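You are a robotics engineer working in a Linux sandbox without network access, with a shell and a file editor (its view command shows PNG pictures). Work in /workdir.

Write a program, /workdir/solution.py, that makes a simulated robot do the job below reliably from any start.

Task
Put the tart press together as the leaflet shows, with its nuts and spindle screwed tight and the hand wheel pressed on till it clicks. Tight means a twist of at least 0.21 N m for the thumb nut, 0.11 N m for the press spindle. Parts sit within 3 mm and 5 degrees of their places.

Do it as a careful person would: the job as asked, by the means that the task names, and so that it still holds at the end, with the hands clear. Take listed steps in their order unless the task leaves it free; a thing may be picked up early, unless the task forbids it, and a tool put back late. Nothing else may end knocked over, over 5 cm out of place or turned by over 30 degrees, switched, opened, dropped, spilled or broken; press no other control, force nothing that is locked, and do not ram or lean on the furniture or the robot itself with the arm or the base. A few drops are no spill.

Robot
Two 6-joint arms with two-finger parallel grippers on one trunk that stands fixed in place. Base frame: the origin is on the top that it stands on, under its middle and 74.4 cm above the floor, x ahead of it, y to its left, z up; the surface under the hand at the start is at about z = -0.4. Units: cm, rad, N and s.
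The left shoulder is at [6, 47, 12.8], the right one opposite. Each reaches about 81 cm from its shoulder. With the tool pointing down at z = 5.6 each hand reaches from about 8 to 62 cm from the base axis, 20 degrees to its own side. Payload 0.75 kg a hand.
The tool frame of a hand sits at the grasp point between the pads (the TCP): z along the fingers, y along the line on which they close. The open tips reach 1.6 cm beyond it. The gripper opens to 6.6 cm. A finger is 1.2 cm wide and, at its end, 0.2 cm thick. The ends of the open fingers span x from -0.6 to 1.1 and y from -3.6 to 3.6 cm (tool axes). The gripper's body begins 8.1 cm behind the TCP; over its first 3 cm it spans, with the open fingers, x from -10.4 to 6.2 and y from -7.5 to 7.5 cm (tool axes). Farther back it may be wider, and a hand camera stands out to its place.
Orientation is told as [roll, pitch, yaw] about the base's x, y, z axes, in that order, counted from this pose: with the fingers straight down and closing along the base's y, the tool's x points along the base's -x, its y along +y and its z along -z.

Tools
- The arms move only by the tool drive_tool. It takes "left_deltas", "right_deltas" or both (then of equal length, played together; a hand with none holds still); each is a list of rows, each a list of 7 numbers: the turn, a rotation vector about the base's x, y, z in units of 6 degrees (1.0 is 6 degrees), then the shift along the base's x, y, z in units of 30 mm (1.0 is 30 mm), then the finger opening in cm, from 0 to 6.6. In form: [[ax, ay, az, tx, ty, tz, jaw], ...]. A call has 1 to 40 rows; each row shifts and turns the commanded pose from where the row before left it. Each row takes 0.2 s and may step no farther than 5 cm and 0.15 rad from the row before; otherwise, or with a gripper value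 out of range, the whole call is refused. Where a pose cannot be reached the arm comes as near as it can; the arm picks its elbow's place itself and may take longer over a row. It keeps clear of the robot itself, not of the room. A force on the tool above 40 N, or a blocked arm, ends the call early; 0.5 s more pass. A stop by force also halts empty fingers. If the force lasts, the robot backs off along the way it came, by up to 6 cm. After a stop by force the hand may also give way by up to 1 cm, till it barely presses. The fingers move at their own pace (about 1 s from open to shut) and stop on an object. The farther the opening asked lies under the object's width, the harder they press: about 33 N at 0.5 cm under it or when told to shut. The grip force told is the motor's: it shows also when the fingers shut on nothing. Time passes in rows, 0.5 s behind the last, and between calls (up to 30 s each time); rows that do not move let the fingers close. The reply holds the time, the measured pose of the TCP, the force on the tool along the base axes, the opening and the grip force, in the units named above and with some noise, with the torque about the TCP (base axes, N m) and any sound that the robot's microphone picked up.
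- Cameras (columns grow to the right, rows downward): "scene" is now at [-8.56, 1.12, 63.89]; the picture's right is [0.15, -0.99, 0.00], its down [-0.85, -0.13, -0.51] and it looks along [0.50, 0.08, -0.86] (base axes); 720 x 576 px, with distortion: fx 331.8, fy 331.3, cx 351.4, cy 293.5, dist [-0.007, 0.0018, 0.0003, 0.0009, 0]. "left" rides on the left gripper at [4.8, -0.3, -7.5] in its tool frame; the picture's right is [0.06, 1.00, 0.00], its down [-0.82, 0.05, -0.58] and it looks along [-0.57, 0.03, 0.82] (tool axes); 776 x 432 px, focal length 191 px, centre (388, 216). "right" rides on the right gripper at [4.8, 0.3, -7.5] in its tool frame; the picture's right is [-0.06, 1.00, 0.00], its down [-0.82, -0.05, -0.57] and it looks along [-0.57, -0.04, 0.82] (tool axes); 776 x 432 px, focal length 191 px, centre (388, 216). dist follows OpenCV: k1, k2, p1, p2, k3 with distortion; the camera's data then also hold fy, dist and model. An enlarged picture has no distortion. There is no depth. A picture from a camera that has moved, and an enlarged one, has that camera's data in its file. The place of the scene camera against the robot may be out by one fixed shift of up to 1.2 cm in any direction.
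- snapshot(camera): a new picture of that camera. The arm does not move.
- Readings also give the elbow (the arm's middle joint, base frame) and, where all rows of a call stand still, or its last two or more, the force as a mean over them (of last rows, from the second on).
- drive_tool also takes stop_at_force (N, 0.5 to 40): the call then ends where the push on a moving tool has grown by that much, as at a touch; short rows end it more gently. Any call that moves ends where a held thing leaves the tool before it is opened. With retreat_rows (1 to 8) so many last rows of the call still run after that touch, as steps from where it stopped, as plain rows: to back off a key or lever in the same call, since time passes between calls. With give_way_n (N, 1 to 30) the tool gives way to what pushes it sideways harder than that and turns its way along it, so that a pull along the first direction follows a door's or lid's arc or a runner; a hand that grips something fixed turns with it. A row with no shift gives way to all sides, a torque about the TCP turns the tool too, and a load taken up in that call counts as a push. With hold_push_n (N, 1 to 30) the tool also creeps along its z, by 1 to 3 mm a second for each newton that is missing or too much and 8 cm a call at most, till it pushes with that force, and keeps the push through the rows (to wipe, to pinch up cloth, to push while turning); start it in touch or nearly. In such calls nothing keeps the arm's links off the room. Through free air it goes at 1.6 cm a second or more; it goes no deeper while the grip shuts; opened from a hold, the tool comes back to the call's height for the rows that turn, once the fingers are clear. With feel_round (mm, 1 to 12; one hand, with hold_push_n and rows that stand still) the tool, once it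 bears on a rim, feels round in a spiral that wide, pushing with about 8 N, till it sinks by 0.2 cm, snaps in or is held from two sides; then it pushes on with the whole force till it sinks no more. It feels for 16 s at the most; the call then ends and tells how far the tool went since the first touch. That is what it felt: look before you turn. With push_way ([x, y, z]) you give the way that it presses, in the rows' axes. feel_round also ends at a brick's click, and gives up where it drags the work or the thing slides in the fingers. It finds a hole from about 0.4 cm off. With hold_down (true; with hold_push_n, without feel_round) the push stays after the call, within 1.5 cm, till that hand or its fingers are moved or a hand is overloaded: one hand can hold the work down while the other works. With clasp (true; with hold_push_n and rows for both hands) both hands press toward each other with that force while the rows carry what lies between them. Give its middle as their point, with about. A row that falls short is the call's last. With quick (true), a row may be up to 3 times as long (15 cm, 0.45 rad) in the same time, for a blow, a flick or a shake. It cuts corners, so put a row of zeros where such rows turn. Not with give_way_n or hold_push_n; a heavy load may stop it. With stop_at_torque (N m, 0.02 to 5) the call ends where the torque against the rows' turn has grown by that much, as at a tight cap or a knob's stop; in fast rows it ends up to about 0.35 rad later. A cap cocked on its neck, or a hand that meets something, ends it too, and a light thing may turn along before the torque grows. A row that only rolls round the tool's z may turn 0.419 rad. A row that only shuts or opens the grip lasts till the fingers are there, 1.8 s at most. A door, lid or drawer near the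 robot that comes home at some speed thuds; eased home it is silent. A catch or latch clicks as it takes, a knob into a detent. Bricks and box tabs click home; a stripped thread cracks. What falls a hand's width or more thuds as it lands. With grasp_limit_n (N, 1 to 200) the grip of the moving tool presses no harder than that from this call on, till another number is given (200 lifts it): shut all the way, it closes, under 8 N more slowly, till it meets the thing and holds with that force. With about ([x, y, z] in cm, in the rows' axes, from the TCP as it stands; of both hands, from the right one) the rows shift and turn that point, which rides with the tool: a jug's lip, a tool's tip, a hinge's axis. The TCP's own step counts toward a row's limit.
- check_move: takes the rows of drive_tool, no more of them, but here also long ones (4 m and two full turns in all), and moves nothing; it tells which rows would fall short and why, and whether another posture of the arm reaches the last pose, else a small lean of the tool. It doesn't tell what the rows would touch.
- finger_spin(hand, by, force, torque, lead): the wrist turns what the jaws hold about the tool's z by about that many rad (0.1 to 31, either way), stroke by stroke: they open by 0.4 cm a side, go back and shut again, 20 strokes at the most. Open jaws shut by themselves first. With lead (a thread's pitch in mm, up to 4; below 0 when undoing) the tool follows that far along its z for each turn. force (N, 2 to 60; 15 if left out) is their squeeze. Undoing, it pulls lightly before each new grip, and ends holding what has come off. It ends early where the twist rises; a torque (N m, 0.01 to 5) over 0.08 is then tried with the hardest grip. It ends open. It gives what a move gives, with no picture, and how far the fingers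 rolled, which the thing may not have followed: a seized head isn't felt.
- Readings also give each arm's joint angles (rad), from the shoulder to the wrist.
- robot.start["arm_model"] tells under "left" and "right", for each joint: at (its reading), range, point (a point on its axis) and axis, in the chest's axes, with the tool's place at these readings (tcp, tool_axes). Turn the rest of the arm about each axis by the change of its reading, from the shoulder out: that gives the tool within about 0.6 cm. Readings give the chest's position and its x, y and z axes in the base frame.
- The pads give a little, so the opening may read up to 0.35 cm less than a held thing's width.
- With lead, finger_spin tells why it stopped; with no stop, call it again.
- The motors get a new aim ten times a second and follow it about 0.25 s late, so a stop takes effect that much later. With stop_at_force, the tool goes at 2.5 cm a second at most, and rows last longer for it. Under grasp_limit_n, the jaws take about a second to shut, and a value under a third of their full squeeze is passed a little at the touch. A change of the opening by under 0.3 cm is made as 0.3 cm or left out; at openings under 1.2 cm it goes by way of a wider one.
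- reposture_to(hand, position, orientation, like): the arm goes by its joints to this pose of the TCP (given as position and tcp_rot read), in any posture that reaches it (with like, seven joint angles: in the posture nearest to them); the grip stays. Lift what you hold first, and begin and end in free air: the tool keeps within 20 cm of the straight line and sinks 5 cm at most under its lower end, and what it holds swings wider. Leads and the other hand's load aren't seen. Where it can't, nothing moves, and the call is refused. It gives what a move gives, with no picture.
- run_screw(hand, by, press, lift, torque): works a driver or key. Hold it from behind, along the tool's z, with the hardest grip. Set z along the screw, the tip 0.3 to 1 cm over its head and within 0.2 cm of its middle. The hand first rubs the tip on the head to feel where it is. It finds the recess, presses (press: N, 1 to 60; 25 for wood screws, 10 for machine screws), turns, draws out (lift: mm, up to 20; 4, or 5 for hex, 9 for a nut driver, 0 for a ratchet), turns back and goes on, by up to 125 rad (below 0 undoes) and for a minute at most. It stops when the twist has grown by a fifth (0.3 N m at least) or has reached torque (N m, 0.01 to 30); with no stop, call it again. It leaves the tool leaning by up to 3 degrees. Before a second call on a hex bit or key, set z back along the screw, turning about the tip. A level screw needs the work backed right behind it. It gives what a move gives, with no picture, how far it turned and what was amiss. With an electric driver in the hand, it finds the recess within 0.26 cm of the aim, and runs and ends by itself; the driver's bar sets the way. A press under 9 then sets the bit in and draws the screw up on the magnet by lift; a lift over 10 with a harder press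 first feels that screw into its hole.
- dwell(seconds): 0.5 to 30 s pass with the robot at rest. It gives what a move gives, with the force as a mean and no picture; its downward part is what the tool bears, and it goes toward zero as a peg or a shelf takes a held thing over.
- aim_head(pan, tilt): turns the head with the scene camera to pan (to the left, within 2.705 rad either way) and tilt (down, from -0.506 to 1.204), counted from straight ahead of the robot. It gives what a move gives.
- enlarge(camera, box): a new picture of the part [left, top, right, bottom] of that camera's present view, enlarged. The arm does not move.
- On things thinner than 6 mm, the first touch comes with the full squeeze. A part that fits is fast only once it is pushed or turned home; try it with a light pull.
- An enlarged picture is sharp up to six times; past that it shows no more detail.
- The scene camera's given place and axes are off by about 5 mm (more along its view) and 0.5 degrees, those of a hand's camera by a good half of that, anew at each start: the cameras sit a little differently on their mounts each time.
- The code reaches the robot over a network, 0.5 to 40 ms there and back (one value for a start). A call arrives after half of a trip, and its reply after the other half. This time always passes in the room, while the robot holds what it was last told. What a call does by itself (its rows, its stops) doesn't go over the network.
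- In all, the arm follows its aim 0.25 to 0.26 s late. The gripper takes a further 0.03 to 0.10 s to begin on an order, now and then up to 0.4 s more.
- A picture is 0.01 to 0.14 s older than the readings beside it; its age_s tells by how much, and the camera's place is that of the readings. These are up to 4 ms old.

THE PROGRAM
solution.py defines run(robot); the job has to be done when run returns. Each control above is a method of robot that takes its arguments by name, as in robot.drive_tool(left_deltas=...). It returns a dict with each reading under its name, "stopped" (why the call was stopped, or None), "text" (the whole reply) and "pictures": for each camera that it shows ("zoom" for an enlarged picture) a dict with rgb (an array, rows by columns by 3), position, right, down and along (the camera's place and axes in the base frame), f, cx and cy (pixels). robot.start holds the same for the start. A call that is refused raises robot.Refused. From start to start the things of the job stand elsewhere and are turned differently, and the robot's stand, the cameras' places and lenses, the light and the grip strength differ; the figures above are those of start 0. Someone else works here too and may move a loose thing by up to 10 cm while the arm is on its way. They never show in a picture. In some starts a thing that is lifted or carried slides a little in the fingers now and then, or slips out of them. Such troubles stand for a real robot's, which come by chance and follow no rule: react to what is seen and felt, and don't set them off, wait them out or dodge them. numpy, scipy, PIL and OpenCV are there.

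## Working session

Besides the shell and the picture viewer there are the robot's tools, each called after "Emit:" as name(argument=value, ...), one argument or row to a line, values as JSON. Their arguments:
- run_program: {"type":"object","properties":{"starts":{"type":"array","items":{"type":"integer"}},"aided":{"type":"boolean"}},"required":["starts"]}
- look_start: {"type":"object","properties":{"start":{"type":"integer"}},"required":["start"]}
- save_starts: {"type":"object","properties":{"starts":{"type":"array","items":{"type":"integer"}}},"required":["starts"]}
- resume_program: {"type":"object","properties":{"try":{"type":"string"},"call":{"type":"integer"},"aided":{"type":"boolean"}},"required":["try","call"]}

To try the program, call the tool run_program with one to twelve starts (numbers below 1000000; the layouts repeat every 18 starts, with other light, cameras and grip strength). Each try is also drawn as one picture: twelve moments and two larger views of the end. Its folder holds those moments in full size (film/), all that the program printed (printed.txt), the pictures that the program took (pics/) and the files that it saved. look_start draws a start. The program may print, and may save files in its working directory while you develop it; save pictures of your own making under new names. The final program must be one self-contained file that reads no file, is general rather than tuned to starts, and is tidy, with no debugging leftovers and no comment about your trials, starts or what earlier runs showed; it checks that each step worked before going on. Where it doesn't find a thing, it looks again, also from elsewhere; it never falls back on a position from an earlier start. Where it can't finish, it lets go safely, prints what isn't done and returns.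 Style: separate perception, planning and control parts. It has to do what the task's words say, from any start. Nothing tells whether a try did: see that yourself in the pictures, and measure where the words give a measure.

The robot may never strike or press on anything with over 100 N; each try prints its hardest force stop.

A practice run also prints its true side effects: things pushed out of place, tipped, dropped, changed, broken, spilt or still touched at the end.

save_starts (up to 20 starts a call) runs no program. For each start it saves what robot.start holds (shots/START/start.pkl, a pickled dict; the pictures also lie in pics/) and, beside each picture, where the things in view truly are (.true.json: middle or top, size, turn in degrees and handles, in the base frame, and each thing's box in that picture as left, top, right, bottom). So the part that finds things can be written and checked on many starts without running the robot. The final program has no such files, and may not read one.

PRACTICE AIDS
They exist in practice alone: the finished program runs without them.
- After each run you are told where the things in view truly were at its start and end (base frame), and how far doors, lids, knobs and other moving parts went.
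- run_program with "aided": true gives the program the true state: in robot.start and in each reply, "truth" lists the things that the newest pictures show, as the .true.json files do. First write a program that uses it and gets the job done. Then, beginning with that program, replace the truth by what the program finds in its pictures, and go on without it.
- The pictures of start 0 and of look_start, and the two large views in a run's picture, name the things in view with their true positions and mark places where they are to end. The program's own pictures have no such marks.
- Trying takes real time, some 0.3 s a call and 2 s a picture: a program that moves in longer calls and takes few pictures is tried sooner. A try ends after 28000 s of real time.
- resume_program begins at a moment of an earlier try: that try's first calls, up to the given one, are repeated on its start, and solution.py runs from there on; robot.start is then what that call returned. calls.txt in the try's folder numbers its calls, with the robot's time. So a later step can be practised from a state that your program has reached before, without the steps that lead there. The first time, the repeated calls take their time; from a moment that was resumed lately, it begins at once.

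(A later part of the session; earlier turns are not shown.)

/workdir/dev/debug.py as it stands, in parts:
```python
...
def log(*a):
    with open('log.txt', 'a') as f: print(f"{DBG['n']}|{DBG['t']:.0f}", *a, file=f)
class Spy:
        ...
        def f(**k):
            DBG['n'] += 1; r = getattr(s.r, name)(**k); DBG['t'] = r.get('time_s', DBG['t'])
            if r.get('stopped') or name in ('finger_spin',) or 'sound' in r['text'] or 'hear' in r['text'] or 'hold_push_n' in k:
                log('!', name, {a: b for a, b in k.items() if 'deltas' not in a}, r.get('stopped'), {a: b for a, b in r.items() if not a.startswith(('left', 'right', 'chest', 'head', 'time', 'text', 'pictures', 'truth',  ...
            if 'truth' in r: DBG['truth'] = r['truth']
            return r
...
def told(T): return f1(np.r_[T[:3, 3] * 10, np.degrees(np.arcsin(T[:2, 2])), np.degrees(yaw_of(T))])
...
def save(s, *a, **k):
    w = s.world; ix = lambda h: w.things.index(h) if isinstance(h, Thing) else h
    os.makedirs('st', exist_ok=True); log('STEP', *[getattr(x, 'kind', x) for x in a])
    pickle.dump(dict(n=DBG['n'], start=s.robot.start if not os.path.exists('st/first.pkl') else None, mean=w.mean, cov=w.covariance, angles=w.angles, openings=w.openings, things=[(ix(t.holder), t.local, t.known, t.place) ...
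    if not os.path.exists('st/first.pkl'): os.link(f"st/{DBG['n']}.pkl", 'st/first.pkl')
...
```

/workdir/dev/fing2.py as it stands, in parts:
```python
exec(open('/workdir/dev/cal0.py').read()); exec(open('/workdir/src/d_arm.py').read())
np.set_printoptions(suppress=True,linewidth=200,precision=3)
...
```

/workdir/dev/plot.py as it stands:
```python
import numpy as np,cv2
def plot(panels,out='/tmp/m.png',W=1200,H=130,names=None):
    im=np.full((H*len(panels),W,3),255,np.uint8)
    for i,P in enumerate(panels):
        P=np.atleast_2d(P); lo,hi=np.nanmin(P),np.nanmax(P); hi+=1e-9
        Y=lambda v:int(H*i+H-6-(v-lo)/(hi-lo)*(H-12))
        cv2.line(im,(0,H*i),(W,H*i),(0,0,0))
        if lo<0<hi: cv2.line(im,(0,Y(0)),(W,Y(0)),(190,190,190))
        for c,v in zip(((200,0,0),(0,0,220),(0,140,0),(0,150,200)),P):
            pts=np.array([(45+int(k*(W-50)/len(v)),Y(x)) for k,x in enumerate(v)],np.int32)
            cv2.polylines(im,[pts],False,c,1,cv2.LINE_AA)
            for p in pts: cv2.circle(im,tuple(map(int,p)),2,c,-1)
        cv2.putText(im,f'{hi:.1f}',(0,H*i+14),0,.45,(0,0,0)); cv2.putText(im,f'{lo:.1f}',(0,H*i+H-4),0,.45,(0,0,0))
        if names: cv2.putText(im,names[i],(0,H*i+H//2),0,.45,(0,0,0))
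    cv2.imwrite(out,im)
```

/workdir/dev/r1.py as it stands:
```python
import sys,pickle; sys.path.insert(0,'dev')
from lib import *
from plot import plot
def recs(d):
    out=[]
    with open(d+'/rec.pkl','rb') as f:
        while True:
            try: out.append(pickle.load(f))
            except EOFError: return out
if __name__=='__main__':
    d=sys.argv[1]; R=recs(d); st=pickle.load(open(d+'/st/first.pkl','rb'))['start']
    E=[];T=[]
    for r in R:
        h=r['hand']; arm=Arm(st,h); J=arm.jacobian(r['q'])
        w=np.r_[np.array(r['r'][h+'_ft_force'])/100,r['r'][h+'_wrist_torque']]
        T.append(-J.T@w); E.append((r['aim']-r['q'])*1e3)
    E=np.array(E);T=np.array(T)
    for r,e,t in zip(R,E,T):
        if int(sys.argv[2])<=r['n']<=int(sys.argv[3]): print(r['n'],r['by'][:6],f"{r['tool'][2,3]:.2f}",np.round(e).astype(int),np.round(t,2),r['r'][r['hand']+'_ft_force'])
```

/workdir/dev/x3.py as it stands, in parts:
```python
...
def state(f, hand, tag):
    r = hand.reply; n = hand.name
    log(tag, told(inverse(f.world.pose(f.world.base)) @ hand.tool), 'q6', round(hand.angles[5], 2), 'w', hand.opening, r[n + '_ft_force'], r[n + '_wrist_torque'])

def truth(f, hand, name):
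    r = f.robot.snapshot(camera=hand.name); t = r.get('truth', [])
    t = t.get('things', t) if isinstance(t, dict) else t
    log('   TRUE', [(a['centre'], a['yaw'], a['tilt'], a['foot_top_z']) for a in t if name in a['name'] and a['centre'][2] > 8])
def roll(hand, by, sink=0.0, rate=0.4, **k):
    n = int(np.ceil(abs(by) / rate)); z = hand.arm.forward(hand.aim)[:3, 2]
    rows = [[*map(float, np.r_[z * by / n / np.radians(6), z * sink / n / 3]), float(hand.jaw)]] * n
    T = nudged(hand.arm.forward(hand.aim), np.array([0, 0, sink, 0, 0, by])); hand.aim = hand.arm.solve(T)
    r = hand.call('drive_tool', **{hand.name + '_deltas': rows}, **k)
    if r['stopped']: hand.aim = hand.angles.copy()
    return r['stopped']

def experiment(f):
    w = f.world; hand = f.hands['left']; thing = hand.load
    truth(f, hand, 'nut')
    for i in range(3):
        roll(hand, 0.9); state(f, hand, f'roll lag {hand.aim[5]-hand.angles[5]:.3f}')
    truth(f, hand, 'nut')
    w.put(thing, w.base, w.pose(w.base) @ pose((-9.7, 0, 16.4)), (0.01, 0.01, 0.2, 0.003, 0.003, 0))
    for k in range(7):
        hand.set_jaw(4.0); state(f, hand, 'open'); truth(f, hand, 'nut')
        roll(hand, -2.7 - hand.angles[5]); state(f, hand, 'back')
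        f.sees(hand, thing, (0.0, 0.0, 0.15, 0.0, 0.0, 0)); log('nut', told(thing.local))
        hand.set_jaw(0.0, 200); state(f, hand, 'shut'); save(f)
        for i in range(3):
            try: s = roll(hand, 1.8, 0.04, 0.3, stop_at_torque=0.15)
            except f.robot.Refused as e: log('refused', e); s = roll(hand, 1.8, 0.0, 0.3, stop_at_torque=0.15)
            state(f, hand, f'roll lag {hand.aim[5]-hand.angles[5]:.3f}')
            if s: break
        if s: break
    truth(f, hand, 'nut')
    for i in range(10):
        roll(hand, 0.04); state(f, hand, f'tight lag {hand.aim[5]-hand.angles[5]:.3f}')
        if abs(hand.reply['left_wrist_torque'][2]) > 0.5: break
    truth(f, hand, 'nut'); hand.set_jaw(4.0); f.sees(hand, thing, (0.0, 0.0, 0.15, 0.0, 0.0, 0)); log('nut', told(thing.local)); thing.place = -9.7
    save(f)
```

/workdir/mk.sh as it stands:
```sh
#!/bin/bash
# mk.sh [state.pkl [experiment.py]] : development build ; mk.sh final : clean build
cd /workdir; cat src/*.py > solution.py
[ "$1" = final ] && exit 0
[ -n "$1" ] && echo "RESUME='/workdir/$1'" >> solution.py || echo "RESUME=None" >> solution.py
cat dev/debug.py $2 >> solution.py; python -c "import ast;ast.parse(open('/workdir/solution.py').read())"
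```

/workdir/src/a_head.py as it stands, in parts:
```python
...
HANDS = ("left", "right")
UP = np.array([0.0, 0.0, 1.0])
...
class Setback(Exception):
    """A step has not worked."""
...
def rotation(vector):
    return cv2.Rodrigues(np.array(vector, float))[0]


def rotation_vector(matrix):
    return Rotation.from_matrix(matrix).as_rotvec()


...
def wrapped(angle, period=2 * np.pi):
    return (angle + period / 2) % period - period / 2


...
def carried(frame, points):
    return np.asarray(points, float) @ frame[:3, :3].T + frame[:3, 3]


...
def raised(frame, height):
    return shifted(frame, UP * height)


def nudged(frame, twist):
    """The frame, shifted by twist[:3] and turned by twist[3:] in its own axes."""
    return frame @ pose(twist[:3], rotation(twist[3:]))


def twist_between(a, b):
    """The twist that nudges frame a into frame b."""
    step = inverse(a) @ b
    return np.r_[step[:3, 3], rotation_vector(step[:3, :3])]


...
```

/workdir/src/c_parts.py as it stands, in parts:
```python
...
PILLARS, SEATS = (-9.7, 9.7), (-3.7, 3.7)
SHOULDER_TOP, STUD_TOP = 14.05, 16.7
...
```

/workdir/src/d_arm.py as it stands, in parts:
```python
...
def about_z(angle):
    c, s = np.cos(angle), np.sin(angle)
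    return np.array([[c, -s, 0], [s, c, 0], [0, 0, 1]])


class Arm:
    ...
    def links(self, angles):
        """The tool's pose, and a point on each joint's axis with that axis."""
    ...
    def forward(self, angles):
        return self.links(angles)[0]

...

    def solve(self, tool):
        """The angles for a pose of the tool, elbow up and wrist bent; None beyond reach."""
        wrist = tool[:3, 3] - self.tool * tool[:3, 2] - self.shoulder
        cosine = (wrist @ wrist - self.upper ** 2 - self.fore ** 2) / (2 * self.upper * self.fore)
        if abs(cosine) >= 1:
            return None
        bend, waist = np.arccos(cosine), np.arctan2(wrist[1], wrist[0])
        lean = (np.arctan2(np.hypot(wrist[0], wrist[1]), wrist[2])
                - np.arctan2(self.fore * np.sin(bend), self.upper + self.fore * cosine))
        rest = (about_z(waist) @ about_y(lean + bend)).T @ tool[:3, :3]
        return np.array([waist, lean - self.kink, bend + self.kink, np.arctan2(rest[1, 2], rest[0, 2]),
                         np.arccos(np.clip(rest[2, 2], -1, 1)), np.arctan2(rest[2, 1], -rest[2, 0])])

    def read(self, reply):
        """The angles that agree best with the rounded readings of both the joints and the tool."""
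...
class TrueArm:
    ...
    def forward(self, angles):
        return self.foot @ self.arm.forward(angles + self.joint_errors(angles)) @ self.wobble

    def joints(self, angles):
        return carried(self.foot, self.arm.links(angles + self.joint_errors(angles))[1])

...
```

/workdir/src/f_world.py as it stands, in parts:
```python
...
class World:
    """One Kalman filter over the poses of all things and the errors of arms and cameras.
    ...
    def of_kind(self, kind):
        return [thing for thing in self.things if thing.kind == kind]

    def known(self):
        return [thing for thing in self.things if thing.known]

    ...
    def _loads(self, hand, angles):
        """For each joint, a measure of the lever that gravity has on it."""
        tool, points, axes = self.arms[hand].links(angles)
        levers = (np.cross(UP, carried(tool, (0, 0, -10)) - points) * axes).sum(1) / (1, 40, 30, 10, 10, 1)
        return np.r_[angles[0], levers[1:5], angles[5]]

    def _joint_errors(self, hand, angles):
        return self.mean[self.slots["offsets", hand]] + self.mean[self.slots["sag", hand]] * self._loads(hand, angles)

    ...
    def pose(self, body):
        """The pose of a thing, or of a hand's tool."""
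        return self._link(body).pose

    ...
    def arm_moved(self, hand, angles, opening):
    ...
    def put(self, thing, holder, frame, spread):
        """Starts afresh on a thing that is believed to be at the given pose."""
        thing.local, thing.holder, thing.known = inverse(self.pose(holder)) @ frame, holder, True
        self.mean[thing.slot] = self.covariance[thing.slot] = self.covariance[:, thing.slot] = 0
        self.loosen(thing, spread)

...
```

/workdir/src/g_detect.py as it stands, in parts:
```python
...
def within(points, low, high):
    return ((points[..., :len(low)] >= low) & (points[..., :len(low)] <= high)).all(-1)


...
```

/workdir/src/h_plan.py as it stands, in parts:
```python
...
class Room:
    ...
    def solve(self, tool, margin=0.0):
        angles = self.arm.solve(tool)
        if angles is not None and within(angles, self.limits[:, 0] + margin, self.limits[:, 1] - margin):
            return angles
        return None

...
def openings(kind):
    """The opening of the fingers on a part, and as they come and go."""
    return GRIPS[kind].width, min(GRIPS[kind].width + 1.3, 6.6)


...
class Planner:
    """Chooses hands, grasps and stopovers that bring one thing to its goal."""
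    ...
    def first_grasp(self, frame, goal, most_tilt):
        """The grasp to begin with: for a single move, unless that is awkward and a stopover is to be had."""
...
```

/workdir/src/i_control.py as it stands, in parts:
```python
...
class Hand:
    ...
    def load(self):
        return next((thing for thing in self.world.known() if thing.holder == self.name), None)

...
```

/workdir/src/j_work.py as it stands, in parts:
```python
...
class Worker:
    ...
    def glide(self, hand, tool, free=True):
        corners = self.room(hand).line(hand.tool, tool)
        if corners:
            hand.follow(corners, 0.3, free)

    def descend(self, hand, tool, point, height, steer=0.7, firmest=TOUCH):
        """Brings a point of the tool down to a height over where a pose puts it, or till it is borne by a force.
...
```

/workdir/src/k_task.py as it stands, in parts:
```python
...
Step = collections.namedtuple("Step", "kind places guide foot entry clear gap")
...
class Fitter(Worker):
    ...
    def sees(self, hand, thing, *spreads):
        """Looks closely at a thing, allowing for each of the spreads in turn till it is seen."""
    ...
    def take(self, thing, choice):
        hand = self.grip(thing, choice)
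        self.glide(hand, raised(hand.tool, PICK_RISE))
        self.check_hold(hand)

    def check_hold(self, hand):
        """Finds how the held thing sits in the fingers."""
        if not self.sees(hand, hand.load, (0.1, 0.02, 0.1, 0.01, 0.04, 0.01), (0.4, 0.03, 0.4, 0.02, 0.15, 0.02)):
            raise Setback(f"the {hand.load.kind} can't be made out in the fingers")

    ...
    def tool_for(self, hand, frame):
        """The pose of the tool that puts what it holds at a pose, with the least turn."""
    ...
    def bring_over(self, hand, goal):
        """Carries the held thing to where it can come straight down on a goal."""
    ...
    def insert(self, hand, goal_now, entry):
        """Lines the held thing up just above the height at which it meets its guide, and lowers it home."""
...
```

```bash
cd /workdir && python - <<'P'
import sys; sys.path.insert(0,'dev')
from r1 import *
for s in (7,3):
  for r in [r for r in recs(f'runs/022_start{s}') if r['hand']=='left' and (len(r['k']['left_deltas'])>9 or r['n']<10)][:9]:
    print(r['n'],r['hand'],r['by'],len(r['k'].get(r['hand']+'_deltas',[])),r['aim'],np.round((r['aim']-r['q'])*1e3),r['r'][r['hand']+'_ft_force'],[l for l in r['r']['text'].split('\n') if not l.startswith(('right','chest','head','left','time'))])
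P
```

```text
3 left follow 21 [-2.45 -0.18  1.8   0.    1.54  0.  ] [-10.   8.  21.  16. -17.  -4.] [-0.1, -0.5, 5.5] []
5 left follow 24 [-0.88  0.51  0.86 -0.13  1.69 -1.31] [1096.  489. -645.  -69.   92. -929.] [5.1, 11.7, -8.0] []
6 left follow 17 [-1.93 -0.04  1.55 -0.1   1.56 -0.34] [ 597. -816. 1284. -109. -566. -538.] [10.0, 5.4, -3.9] []
7 left follow 13 [-2.57  0.84  0.31  0.05  2.08  0.16] [-41.  27. 104.  41. -64. -46.] [-0.3, -0.2, 1.2] []
8 left follow 7 [-2.49  0.75  0.17  0.05  2.19  0.24] [ 31. -61. -25.  51.  25.  27.] [-2.4, -1.1, -4.2] []
9 left follow 7 [-2.56  0.87  0.15  0.04  2.2   0.17] [ -15.   82. -189.   79.  126.  -26.] [13.3, 8.4, -5.0] []
10 left follow 35 [-1.   -0.36  1.93 -0.04  1.2   1.14] [1039. -816. 1090.   78. -593.  583.] [-10.5, -20.9, 10.0] []
11 left follow 13 [-2.    0.4   0.88 -0.16  1.84  0.51] [  84. -357.  639.   16. -237.    9.] [4.1, 6.6, -2.0] []
15 left follow 40 [-0.92 -0.22  1.79 -0.02  1.45 -1.39] [ 1116. -1034.  1488.   -14.  -537. -1721.] [-7.8, -14.5, 3.5] []
3 left follow 21 [-2.45 -0.18  1.8  -0.    1.54  0.  ] [-10.   6.  30.  20. -31.  -5.] [0.4, 0.1, 4.9] []
5 left follow 24 [-0.88  0.51  0.87 -0.13  1.69 -1.31] [1096.  488. -632.  -63.   77. -928.] [4.9, 10.7, -6.3] []
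6 left follow 17 [-1.93 -0.04  1.54 -0.11  1.57 -0.34] [ 586. -797. 1256. -104. -554. -512.] [11.0, 6.2, -4.4] []
7 left follow 13 [-2.56  0.82  0.33  0.04  2.08  0.13] [-38.  21.  98.  41. -79. -48.] [4.6, 2.5, -1.4] []
8 left follow 7 [-2.48  0.74  0.19  0.04  2.21  0.22] [ 30. -66.  -2.  48.  23.  20.] [-1.4, -0.9, -2.7] []
9 left follow 7 [-2.55  0.86  0.15  0.03  2.23  0.16] [ 20.  -4. -74.  57.  62.  15.] [0.6, -0.4, 2.7] []
10 left follow 40 [-1.   -0.36  1.93 -0.04  1.2   1.14] [1055. -811. 1048.   24. -590.  649.] [-11.6, -21.1, 10.2] []
12 left follow 12 [-2.01  0.22  1.22 -0.07  1.71  0.42] [ 158. -553.  917.   46. -363.   33.] [8.8, 11.5, -6.1] []
16 left follow 40 [-0.92 -0.22  1.8  -0.03  1.45 -1.39] [ 1105. -1005.  1416.   -50.  -540. -1513.] [-7.9, -14.0, 4.4] []
```

```bash
cd /workdir && cat > dev/r5.py <<'P'
import sys; sys.path.insert(0,'dev')
from r1 import *
from scipy.optimize import least_squares
sets=[]
for d,h,mx in (('022_start7','right',999),('018_start4','left',999),('021_start9','right',999),('021_start9','left',999),('021_start5','left',60),('021_start1','right',42)):
    d='runs/'+d; st=pickle.load(open(d+'/st/first.pkl','rb'))['start']; w=World(st); arm=w.arms[h]
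    R=[r for r in recs(d) if r['hand']==h and r['control']=='drive_tool' and r['n']<mx]
    q0=R[1]['q'] if '018' in d else arm.read(st); R=R[2:] if '018' in d else R
    T=np.eye(4); S=[]
    for r in R:
        for row in r['k'][h+'_deltas']:
            row=np.array(row); T=pose(T[:3,3]+3*row[3:6],rotation(row[:3]*np.radians(6))@T[:3,:3])
        S.append(T)
    Q=np.array([r['q'] for r in R]); dq=np.diff(Q,axis=0,prepend=Q[:1]); fz=np.array([r['r'][h+'_ft_force'][2] for r in R])
    short=np.array([len(r['k'][h+'_deltas'])<12 and r['load'] not in ('bridge','plate','punch') for r in R]); use=(np.abs(dq)>2e-3)&(fz<7)[:,None]&short[:,None]
    sets.append((d,h,arm,arm.forward(q0),S,Q,dq>0,use,np.array([w._loads(h,q)*(0,1,1,1,1,0) for q in Q])))
def lag(S_,x):
    d,h,arm,T0,S,Q,up,use,L=S_; T0=nudged(T0,x); out=[]
    for T,q in zip(S,Q):
        a=arm.solve(pose(T0[:3,3]+T[:3,3],T[:3,:3]@T0[:3,:3])); out.append(wrapped(a-q) if a is not None else 0*q)
    return np.array(out)*1e3
def errs(p):
    m=p[:24].reshape(4,6)
    return [lag(S,p[24+6*i:30+6*i]*1e-3*np.array([50,50,50,1,1,1]))-np.where(S[6],m[0]+m[1]*S[8],m[2]+m[3]*S[8]) for i,S in enumerate(sets)]
def res(p): return np.concatenate([e[S[7]] for e,S in zip(errs(p),sets)]+[p/15])
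s=least_squares(res,np.zeros(24+6*len(sets)),loss='soft_l1',f_scale=2); print(np.round(s.x.reshape(-1,6),1))
for e,S in zip(errs(s.x),sets):
    print(S[0],S[1],'+',np.round([np.median(e[S[7][:,i]&S[6][:,i],i]) for i in range(6)],1),'-',np.round([np.median(e[S[7][:,i]&~S[6][:,i],i]) for i in range(6)],1),'sd',np.round([np.std(e[S[7][:,i],i]) for i in range(6)],1))
P
python dev/r5.py 2>/dev/null
```

```text
[[  3.4   7.7  -1.4   0.7   2.1   3.1]
 [ -0.  -10.6   4.5 -11.6  -4.8   0. ]
 [ -1.2  -2.1 -10.4  -2.1  -6.4  -0.3]
 [  0.  -34.5  -1.9 -10.2   0.7  -0. ]
 [  1.3  -0.5 -14.3 -14.3 -12.4  -2.5]
 [ -0.9  -1.4   0.4  -2.    0.3  -0.1]
 [  3.4   1.9 -13.6  -8.5 -20.6  -1. ]
 [  2.7   2.  -23.9  21.2 -14.5   4.1]
 [ -0.    3.7 -18.   17.7 -15.5  -0.8]
 [  2.5  -1.  -12.9 -12.3 -11.5  -2.4]]
runs/022_start7 right + [0.6 1.4 0.6 1.  0.9 0.1] - [-0.8 -1.4 -0.5 -0.1 -1.1 -0.4] sd [1.7 2.5 2.7 2.2 3.3 2.7]
runs/018_start4 left + [-1.9 -0.6 -0.5 -0.8 -1.  -0.4] - [ 1.6  1.3  1.6  0.1 -0.3  0.4] sd [3.3 5.8 2.9 3.6 3.7 4. ]
runs/021_start9 right + [ 0.9 -0.9  0.6 -0.9 -4.  -0.2] - [ 0.9  1.1  1.2 -0.8  0.6  1.6] sd [ 2.6 11.7  6.7  1.2  4.2  2.1]
runs/021_start9 left + [-2.2  1.   1.5 -0.8 -0.3  0.1] - [ 3.9 -0.6 -1.4  0.1  0.2 -4.4] sd [2.7 2.9 5.7 1.7 4.1 3.9]
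runs/021_start5 left + [ 0.2  0.3  0.1  0.8 -6.1 -0.1] - [ nan -1.2  0.8  2.9  0.4  1.2] sd [2.1 2.2 3.7 2.  3.4 5.1]
runs/021_start1 right + [ 2.  -1.1 -0.7  0.7  9.5 -2.3] - [-1.6  2.1 -3.  -0.2 -2.   0.1] sd [1.8 1.9 3.3 0.5 5.  2.7]
```

```bash
cd /workdir && cp -r src bak/src022
python - <<'P'
p='src/d_arm.py'; s=open(p).read()
s=s.replace('''    def solve(self, tool):
        """The angles for''','''    def levers(self, angles):
        """For each joint, a measure of the lever that gravity has on it."""
        tool, points, axes = self.links(angles)
        return (np.cross(UP, carried(tool, (0, 0, -10)) - points) * axes).sum(1) / (1, 40, 30, 10, 10, 1)

    def solve(self, tool):
        """The angles for''',1)
open(p,'w').write(s)
p='src/f_world.py'; s=open(p).read()
a=s.index('        """For each joint, a measure'); b=s.index('    def _joint_errors')
s=s[:a]+'''        """For each joint, what its error grows with."""
        return np.r_[angles[0], self.arms[hand].levers(angles)[1:5], angles[5]]

'''+s[b:]
open(p,'w').write(s)
P
cat > src/i_control.py <<'P'
# ======================================================================
# Control
# ======================================================================

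class Hand:
    """Drives one arm.  Its joints sag and stick, so each is aimed past its goal by as much as it will lag."""

    # The lags of the joints while their angles fall and while they rise, and what gravity's lever adds to them.
    LAGS = np.array([(-2.0, -2.1, -11.5, -1.4, -6.0, -2.0), (2.0, 7.7, 2.5, 1.4, 2.0, 2.0)]) * 1e-3
    SAGS = np.array([(0, -34.5, 0, -11, -4, 0), (0, -10.6, 0, -11, -4, 0)]) * 1e-3

    def __init__(self, robot, world, name):
        self.robot, self.world, self.name, self.arm = robot, world, name, world.arms[name]
        self.aim, self.jaw = self.angles + self.lags(self.angles).mean(0), min(self.opening, 6.6)
        self.reply, self.moves = robot.start, 0

    @property
    def angles(self):
        return self.world.angles[self.name]

    @property
    def opening(self):
        return self.world.openings[self.name]

    @property
    def tool(self):
        return self.world.pose(self.name)

    @property
    def load(self):
        return next((thing for thing in self.world.known() if thing.holder == self.name), None)

    @property
    def push(self):
        return self.reply[self.name + "_ft_force"][2]

    @property
    def twist(self):
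        """The torque with which the hand turns a thing clockwise about the vertical."""
        return self.reply[self.name + "_wrist_torque"][2]

    def lags(self, angles):
        return self.LAGS + self.SAGS * self.arm.levers(angles)

    def call(self, control, **arguments):
        self.reply = getattr(self.robot, control)(**arguments)
        for hand in HANDS:
            self.world.arm_moved(hand, self.world.arms[hand].read(self.reply), self.reply[hand + "_grip_width"])
        return self.reply

    def play(self, aims, most_turn=0.148, **options):
        """Plays a row for each set of angles.  Tells why the arm was stopped, if it was."""
        rows, tools = [], [self.arm.forward(aim) for aim in [self.aim, *aims]]
        for a, b in zip(tools, tools[1:]):
            turn, shift = rotation_vector(b[:3, :3] @ a[:3, :3].T), (b - a)[:3, 3]
            parts = 1 + int(max(np.linalg.norm(turn) / most_turn, np.linalg.norm(shift) / 4.95))
            rows += [[*map(float, np.r_[turn / np.radians(6), shift / 3] / parts), float(self.jaw)]] * parts
        self.aim = np.array(aims[-1])
        for first in range(0, len(rows), 40):
            stopped = self.call("drive_tool", **{self.name + "_deltas": rows[first:first + 40]}, **options)["stopped"]
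            if stopped:
                self.aim, self.moves = self.angles.copy(), 0
                return stopped
        return None

    def send(self, aims, **options):
        stopped = self.play(aims, **options)
        if stopped:
            raise Setback(f"the {self.name} arm was {stopped}")

    def follow(self, corners, pace=1.0, free=True):
        """Goes through sets of angles.  In free air, where the joints end up shows where their aim truly is."""
        start = self.angles
        low, high = self.lags(start)
        aims, rising, last = [], np.clip((self.aim - start - low) / (high - low), 0, 1), start
        for angles in self._timed(np.array([start, *corners]), pace):
            moving = np.abs(angles - last) > 3e-4
            rising, last = np.where(moving, angles > last, rising), np.where(moving, angles, last)
            low, high = self.lags(angles)
            aims.append(angles + low + rising * (high - low))
        self.send(aims + aims[-1:])
        if free:
            off = np.linalg.norm(twist_between(*map(self.arm.forward, (self.angles, corners[-1]))) * (1, 1, 1, 20, 20, 20))
            lag = self.aim - self.angles
            due = np.where(np.abs(self.angles - start) > 1e-3, low + rising * (high - low), np.clip(lag, low, high))
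            self.moves = 1 + self.moves * (off < 1.5)
            self.aim += (due - lag) / min(self.moves, 4)
            if off > 3.0:
                raise Setback(f"the {self.name} arm ended {off:.0f} cm off")

    def _timed(self, corners, pace):
        """The angles at which each row ends, for a smooth start and stop."""
        dense = np.vstack([corners[:1]] + [np.linspace(a, b, 2 + int(np.abs(b - a).max() / 0.05))[1:]
                                          for a, b in zip(corners, corners[1:])])
        tools = [self.arm.forward(angles) for angles in dense]
        twists = np.array([twist_between(a, b) for a, b in zip(tools, tools[1:])])
        lengths = np.max([np.linalg.norm(twists[:, :3], axis=1) / 4.2, np.linalg.norm(twists[:, 3:], axis=1) / 0.135,
                          np.abs(np.diff(dense, axis=0)).max(1) / 0.16], 0) / pace
        stretched = np.abs(np.diff(dense[:, 1:3], axis=0)).max(1) / (0.16 * np.clip(dense[1:, 2] - self.arm.kink, 0.3, 2) ** 2)
        clock = np.r_[0, np.cumsum(np.maximum(lengths, stretched) + 1e-9)]
        count = int(np.ceil(clock[-1] + min(clock[-1], 1.6)))
        speeds = np.minimum(1, np.minimum(0.5 + 0.5 * np.arange(count), 0.25 + 0.4 * np.arange(count)[::-1]))
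        times = np.cumsum(speeds) / speeds.sum() * clock[-1]
        return np.array([np.interp(times, clock, column) for column in dense.T]).T

    def miss(self, goal, point):
        """How far a point of the tool is from where a goal puts it, and the turn that is left."""
        tool = self.tool
        return np.r_[carried(goal, point) - carried(tool, point), rotation_vector(goal[:3, :3] @ tool[:3, :3].T)]

    def _shifted_aim(self, shift, turn=0.0):
        aim = self.arm.forward(self.aim)
        angles = self.arm.solve(pose(aim[:3, 3] + shift, about_z(turn) @ aim[:3, :3]))
        if angles is None:
            raise Setback(f"the {self.name} arm reaches no farther")
        return angles

    def nudge(self, shift, turn=0.0):
        """Shifts the aim a little and turns it about the vertical, which is finer than aiming the joints anew."""
        self.send([self._shifted_aim(shift, turn)] * 2)

    def roll(self, angle, sink=0.0, stride=0.39, **options):
        """Turns the last joint to an angle while the hand sinks.  Tells whether it was stopped on the way."""
        end = np.r_[self._shifted_aim(-sink * UP)[:5], angle]
        aims = np.linspace(self.aim, end, 2 + int(abs(angle - self.aim[5]) / stride))[1:]
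        return bool(self.play(aims, 0.41, **options))

    def relax(self):
        """Takes the strain off the joints."""
        low, high = self.lags(self.angles)
        if not within(self.aim - self.angles, low - 0.003, high + 0.003):
            self.send([self.angles + (low + high) / 2])

    def set_jaw(self, opening, force=200):
        self.jaw = opening
        self.send([self.aim] * 2, grasp_limit_n=force)


P
python - <<'P'
s=open('dev/xh.py').read(); s=s[:s.index('def roll')]
s=s.replace("r[n + '_wrist_torque'])","r[n + '_wrist_torque'], np.round((hand.aim - hand.angles) * 1e3).astype(int))")
open('dev/xh.py','w').write(s)
open('dev/x3.py','w').write(s+'''
def experiment(f):
    w = f.world
    for h in f.hands.values(): h.aim = h.angles + h.lags(h.angles)[0]
    step = Step("nut", PILLARS, "base", 15.65, STUD_TOP, STUD_TOP, 0); x = PILLARS[0]
    goal = f.goal(step, x); thing = w.of_kind('nut')[0]
    pl = Planner(w, f.terrain, thing)
    f.take(thing, pl.first_grasp(w.pose(thing), goal, 0.0)); hand = f.hands[thing.holder]
    f.bring_over(hand, f.goal(step, x)); entry = 1.05; hand.roll(-2.35); state(f, hand, 'rolled'); f.check_hold(hand)
    f.glide(hand, raised(f.tool_for(hand, f.goal(step, x).pose), 2.4))
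    f.descend(hand, f.tool_for(hand, f.goal(step, x).pose), thing.local[:3, 3], entry + 0.9); f.check_hold(hand)
    log('held', told(thing.local)); tool = f.tool_for(hand, f.goal(step, x).pose); foot = thing.local[:3, 3]
    f.descend(hand, tool, foot, entry)
    f.descend(hand, tool, foot, -0.6, 0.0); state(f, hand, 'down'); save(f); truth(f, hand, 'nut')
    for a in (-0.8, 0.8, 2.35): hand.roll(a); state(f, hand, 'roll')
    w.put(thing, w.base, w.pose(w.base) @ pose((-9.7, 0, 16.3)), (0.01, 0.01, 0.2, 0.003, 0.003, 0))
    for k in range(9):
        hand.set_jaw(4.0)
        hand.roll(-2.35); state(f, hand, 'back')
        f.sees(hand, thing, (0.0, 0.0, 0.15, 0.0, 0.0, 0)); log('nut', told(thing.local)); truth(f, hand, 'nut')
        hand.set_jaw(0.0, 8); save(f)
        s = hand.roll(2.35, np.clip(hand.tool[2, 3] - (thing.local[2, 3] + 2.0) + 0.11, 0, 0.25), 0.3, stop_at_torque=0.12)
        state(f, hand, 'roll')
        if s or thing.local[2, 3] < 15.6: break
    truth(f, hand, 'nut'); save(f); hand.set_jaw(4.0); hand.roll(-0.5); hand.set_jaw(0, 200); state(f, hand, 'shut')
    for i in range(14):
        hand.roll(hand.aim[5] + 0.03); state(f, hand, 'tight')
        if hand.twist > 0.45: break
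    truth(f, hand, 'nut'); hand.relax(); hand.set_jaw(4.0); f.sees(hand, thing, (0.0, 0.0, 0.15, 0.0, 0.0, 0)); log('nut', told(thing.local)); thing.place = -9.7
    f.glide(hand, raised(hand.tool, 3)); save(f)
''')
P
./mk.sh runs/018_start4/st/727.pkl dev/x3.py
```

```text
(no output)
```

Emit:
resume_program(
  try="018_start4",
  call=727,
  aided=true,
)

```text
start 4: the program ran to its end; ended at 1028 s after 104 calls; force stops 0; side effects: none; picture: runs/023_start4/film.png
truly, at the start (base frame, cm): tart press base middle [38.3, 36.7, 7.5], turned -88.0 degrees; centring peg middle [19.9, 37.3, 0.0], turned 23.0 degrees; cup die middle [49.0, 13.7, 0.5], turned -90.0 degrees; fluted tart tin middle [21.1, 10.7, 0.2], turned -9.0 degrees; pillar spring middle [34.4, 19.8, 2.7], turned 44.0 degrees; guide bush middle [34.9, 6.9, 0.3], turned -171.0 degrees; shell punch middle [61.2, 1.4, 1.9], turned -24.0 degrees; centring peg middle [48.4, 30.7, 0.0], turned -4.0 degrees; cup die middle [36.3, -7.3, 0.5], turned 159.0 degrees; fluted tart tin middle [47.8, -7.2, 0.2], turned -168.0 degrees; pillar spring middle [10.8, 19.0, 2.7], turned -27.0 degrees; guide bush middle [19.9, 29.7, 0.3], turned -7.0 degrees; shell punch middle [49.7, 4.5, 1.9], turned 147.0 degrees; punch plate middle [20.9, 73.9, -0.2], turned 54.0 degrees; pressure bar middle [44.5, 57.8, -0.2], turned -69.0 degrees; press bridge middle [35.5, 65.2, 0.4], turned -90.0 degrees
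truly, at the end (base frame, cm): tart press base middle [38.3, 36.7, 7.5], turned -88.0 degrees; cup die middle [38.5, 33.0, 3.3], turned 2.0 degrees; fluted tart tin middle [38.5, 33.0, 4.2], turned 9.0 degrees; pillar spring middle [38.7, 27.1, 4.9], turned 70.0 degrees; guide bush middle [37.9, 46.4, 9.6], turned -128.0 degrees; shell punch middle [38.1, 40.5, 8.8], turned -108.0 degrees; cup die middle [38.0, 40.4, 3.3], turned -55.0 degrees; fluted tart tin middle [38.0, 40.4, 4.2], turned 43.0 degrees; pillar spring middle [37.9, 46.5, 4.9], turned 43.0 degrees; guide bush middle [38.7, 27.0, 9.5], turned 3.0 degrees; shell punch middle [38.4, 33.0, 8.8], turned 167.0 degrees; punch plate middle [38.2, 36.7, 9.0], turned -88.0 degrees; pressure bar middle [38.2, 36.7, 11.2], turned -88.0 degrees; press bridge middle [38.3, 36.8, 14.4], turned 92.0 degrees; thumb nut middle [38.7, 27.0, 15.6], turned 78.0 degrees; thumb nut middle [53.1, 67.1, 0.0], turned 99.0 degrees
```

```bash
cd /workdir && cut -c1-200 runs/023_start4/log.txt | grep -v 'look\|STEP' | tail -70
```

```text
727|0 take nut left cost 1.0 [413.5 182.5 20.2 0.0 0.0 141.4] [-0.7 0.5 1.6 -0.0 1.1 0.0]
735|901   desc 6 to 0.00 got -0.15 [-0.3 0.6 0.1 -0.3 0.2] [1.2 -0.8 5.1]
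736|902   took 2.89 19.0
741|910 rolled [-97.6 0.8 207.1 0.1 0.7 -167.1] q6 -2.34 w 2.89 [11.6, -6.7, 3.8] [0.16, 0.25, 0.0] [  0 -32  -2   0  -1  -8]
746|914   desc 3 to 1.95 got 1.91 [-0.1 0.3 0.5 0.2 -0.0] [10.1 -5.2 3.6]
747|914 held [0.2 -0.1 18.8 0.8 -0.9 141.3]
751|918   desc 4 to 1.05 got 1.10 [-0.3 0.1 0.1 -0.3 0.0] [6.2 -4.2 4.9]
756|924   desc 5 to -0.60 got 0.67 [-0.1 0.5 1.0 1.3 0.2] [6.9 -4.4 13.8]
756|924 down [-96.8 0.8 182.0 -1.6 -2.4 -166.9] q6 -2.35 w 2.81 [6.9, -4.4, 13.8] [0.14, 0.37, -0.01] [ -3  -9  12   4 -11  -5]
757|924    TRUE [([38.7, 27.0, 16.3], 90.0, 0, [15.5, 17.1])]
758|925 roll [-97.0 1.2 181.2 -1.3 -2.4 105.2] q6 -0.81 w 2.81 [0.8, 0.3, 7.4] [-0.21, -0.19, 0.05] [-1 -8  6  0 -5 14]
759|927 roll [-96.5 1.3 180.7 -1.2 -2.4 13.6] q6 0.78 w 2.81 [5.1, -2.1, 3.9] [0.03, 0.54, 0.05] [-2 -8  5 -1 -6 15]
760|928 roll [-96.6 0.3 180.1 -1.3 -2.5 -75.4] q6 2.34 w 2.81 [4.5, -2.4, 6.5] [0.14, 0.23, 0.0] [-4 -9  4  1 -1  8]
762|932 back [-96.2 1.8 178.3 -1.1 -2.2 -167.5] q6 -2.34 w 4.03 [0.7, 0.0, 1.6] [0.04, 0.05, -0.01] [ -2 -10   0   0  -3 -10]
763|932 nut [-97.0 0.0 163.6 0.0 0.0 -0.0]
764|932    TRUE [([38.7, 27.0, 16.2], -178.0, 0, [15.4, 17.0])]
766|938 roll [-97.0 1.4 178.2 -1.2 -2.3 -75.2] q6 2.34 w 2.85 [-0.5, 0.0, 1.7] [-0.31, -0.23, 0.09] [ -1 -10   0   1   1  13]
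768|943 back [-96.8 1.2 178.3 -1.2 -2.4 -167.8] q6 -2.34 w 3.96 [0.8, -0.9, 3.4] [0.04, 0.09, 0.01] [ -1 -10   0  -1   1 -14]
769|943 nut [-97.0 0.1 162.6 0.0 0.0 -0.0]
770|943    TRUE [([38.7, 27.0, 16.1], -88.0, 0, [15.3, 16.9])]
772|949 roll [-96.8 1.0 177.9 -1.2 -2.4 -75.4] q6 2.34 w 2.85 [0.3, -0.4, 1.5] [0.15, 0.19, 0.01] [ -2 -11   0  -1   3  11]
774|953 back [-96.6 0.9 177.9 -1.2 -2.4 -167.7] q6 -2.34 w 3.96 [0.5, 0.0, 1.4] [-0.14, -0.2, 0.0] [ -2 -11  -1  -1   3 -14]
775|953 nut [-97.0 0.1 161.6 0.0 0.0 -0.0]
776|953    TRUE [([38.7, 27.0, 16.0], 2.0, 0, [15.2, 16.8])]
778|959 roll [-96.8 1.1 177.7 -1.2 -2.4 -75.3] q6 2.34 w 2.85 [4.6, -2.1, 2.5] [0.13, 0.18, 0.04] [ -1 -11  -1  -1   2  12]
780|964 back [-96.7 1.6 177.7 -1.0 -2.3 -167.7] q6 -2.34 w 3.96 [2.8, -0.2, 1.8] [0.04, 0.21, -0.01] [  0 -12   0  -2  -1 -13]
781|964 nut [-97.0 0.1 160.6 0.0 0.0 -0.0]
782|964    TRUE [([38.7, 27.0, 15.9], 92.0, 0, [15.1, 16.7])]
784|970 roll [-96.8 1.2 177.3 -1.3 -2.2 -75.5] q6 2.34 w 2.85 [3.5, -2.1, 2.4] [0.06, 0.21, 0.06] [ -3 -12  -1   3   2   6]
786|974 back [-96.5 1.2 177.1 -1.2 -2.3 -167.6] q6 -2.34 w 3.96 [1.8, -1.1, 1.7] [-0.06, -0.12, 0.03] [ -2 -12  -2   0   2 -14]
787|974 nut [-97.0 0.1 159.7 0.0 0.0 -0.0]
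788|974    TRUE [([38.7, 27.0, 15.8], -178.0, 0, [15.0, 16.6])]
790|980 roll [-96.8 1.2 177.0 -1.2 -2.3 -75.6] q6 2.34 w 2.85 [0.1, -1.3, -0.2] [0.07, 0.28, 0.0] [ -2 -12  -2   0   3   6]
792|985 back [-96.4 2.0 176.5 -0.9 -2.2 -167.4] q6 -2.34 w 3.96 [-2.6, 1.1, -2.1] [-0.06, -0.13, 0.0] [  0 -13  -2  -3  -1  -7]
793|985 nut [-97.0 0.1 158.7 0.0 -0.0 -0.0]
794|985    TRUE [([38.7, 27.0, 15.7], -88.0, 0, [14.9, 16.5])]
796|991 roll [-96.9 1.8 176.2 -1.2 -2.1 -75.4] q6 2.34 w 2.85 [0.3, 0.2, 0.0] [-0.28, -0.17, 0.06] [ -2 -13  -3   3   2   8]
798|995 back [-96.5 1.7 176.0 -1.0 -2.3 -167.8] q6 -2.34 w 3.96 [0.5, 1.1, 0.3] [-0.05, -0.03, -0.01] [  0 -13  -4  -3   3 -14]
799|995 nut [-97.0 0.1 157.7 0.0 -0.0 -0.0]
800|995    TRUE [([38.7, 27.0, 15.7], 2.0, 0, [14.9, 16.5])]
802|1002 roll [-96.7 1.1 175.8 -1.3 -2.2 -75.2] q6 2.34 w 2.85 [2.0, -1.3, 0.4] [0.1, 0.09, 0.1] [ -3 -14  -3   3   5  10]
804|1006 back [-96.8 1.3 175.3 -0.9 -2.4 -167.2] q6 -2.35 w 3.96 [3.3, -1.4, 1.2] [-0.01, -0.05, -0.03] [  1 -14  -4  -4   6  -4]
805|1006 nut [-97.0 0.2 156.8 0.0 -0.0 -0.0]
806|1006    TRUE [([38.7, 27.0, 15.6], 93.0, 0, [14.8, 16.4])]
808|1009 ! drive_tool {'stop_at_torque': 0.12} stopped in row 3 (left hand): the torque grew by the amount asked; the commanded pose is now the measured one {} 
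808|1009 roll [-95.7 0.7 174.7 -1.0 -2.4 -178.3] q6 -2.15 w 3.0 [-4.7, 2.4, 0.4] [-0.13, -0.2, -0.03] [0 0 0 0 0 0]
809|1009    TRUE [([38.7, 27.0, 15.6], 89.0, 0, [14.8, 16.4])]
812|1013 shut [-96.7 3.2 176.3 -1.6 -0.9 88.5] q6 -0.51 w 2.89 [-7.3, 2.2, 0.2] [-0.01, -0.02, 0.04] [ -7  -3   8  24 -18  10]
813|1014 tight [-96.7 3.2 176.3 -1.6 -0.9 87.7] q6 -0.5 w 2.89 [-8.6, 2.2, 0.3] [0.22, -0.28, 0.2] [ -7  -3   9  24 -19  26]
814|1015 tight [-96.7 3.2 176.3 -1.6 -0.9 85.8] q6 -0.46 w 2.89 [-10.3, 4.2, 0.0] [-0.12, -0.29, 0.26] [ -7  -3   8  25 -18  24]
815|1016 tight [-96.6 3.2 176.3 -1.6 -0.9 84.4] q6 -0.44 w 2.89 [-7.7, 1.9, -0.8] [0.0, -0.25, 0.29] [ -7  -3   8  25 -19  29]
816|1016 tight [-96.5 3.2 176.3 -1.6 -0.9 82.9] q6 -0.41 w 2.89 [-5.2, 1.6, 0.2] [-0.25, -0.07, 0.34] [ -8  -3   8  26 -19  30]
817|1017 tight [-96.5 3.2 176.3 -1.6 -0.9 81.5] q6 -0.39 w 2.89 [-8.5, 4.1, -0.3] [-0.26, -0.17, 0.34] [ -8  -3   9  25 -19  38]
818|1018 tight [-96.2 3.3 176.3 -1.5 -0.7 79.1] q6 -0.35 w 2.85 [-11.9, 4.2, -0.6] [-0.14, -0.27, 0.22] [ -8  -5  11  25 -24  26]
819|1019 tight [-96.2 3.8 176.7 -1.4 -0.7 77.4] q6 -0.32 w 2.85 [-8.9, 2.2, 0.0] [-0.21, -0.16, 0.27] [ -7  -4  11  24 -26  26]
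820|1019 tight [-96.1 4.1 176.7 -1.3 -0.6 75.9] q6 -0.29 w 2.81 [-9.3, 2.6, 0.5] [-0.17, -0.18, 0.29] [ -6  -4  11  23 -28  31]
821|1020 tight [-95.7 4.3 176.4 -1.0 -0.5 74.1] q6 -0.26 w 2.81 [-14.3, 7.5, 0.5] [-0.19, -0.2, 0.2] [ -6  -6  12  21 -31  30]
822|1021 tight [-95.5 4.6 176.3 -1.0 -0.4 72.6] q6 -0.23 w 2.81 [-10.5, 4.2, -0.7] [-0.06, -0.22, 0.31] [ -6  -6  12  21 -33  34]
823|1022 tight [-95.3 4.7 176.3 -0.9 -0.3 71.0] q6 -0.21 w 2.77 [-9.9, 4.3, 0.5] [-0.1, -0.26, 0.35] [ -6  -6  13  21 -35  37]
824|1022 tight [-95.1 4.9 176.3 -0.9 -0.2 69.2] q6 -0.17 w 2.77 [-13.9, 5.3, -0.1] [0.01, -0.25, 0.35] [ -6  -6  13  21 -36  34]
825|1023 tight [-94.9 5.0 176.3 -0.9 -0.2 67.7] q6 -0.15 w 2.77 [-16.8, 6.9, -0.1] [-0.01, -0.3, 0.36] [ -7  -6  13  22 -37  38]
826|1024 tight [-94.7 5.2 176.3 -0.8 -0.2 65.9] q6 -0.12 w 2.77 [-15.9, 7.6, -0.4] [-0.02, -0.29, 0.45] [ -7  -6  13  21 -38  37]
827|1024    TRUE [([38.7, 27.0, 15.6], 78.0, 0, [14.8, 16.4])]
830|1026 nut [-97.0 0.1 156.3 0.0 -0.0 -0.0]
831|1028 END real 522 cpu 7
```

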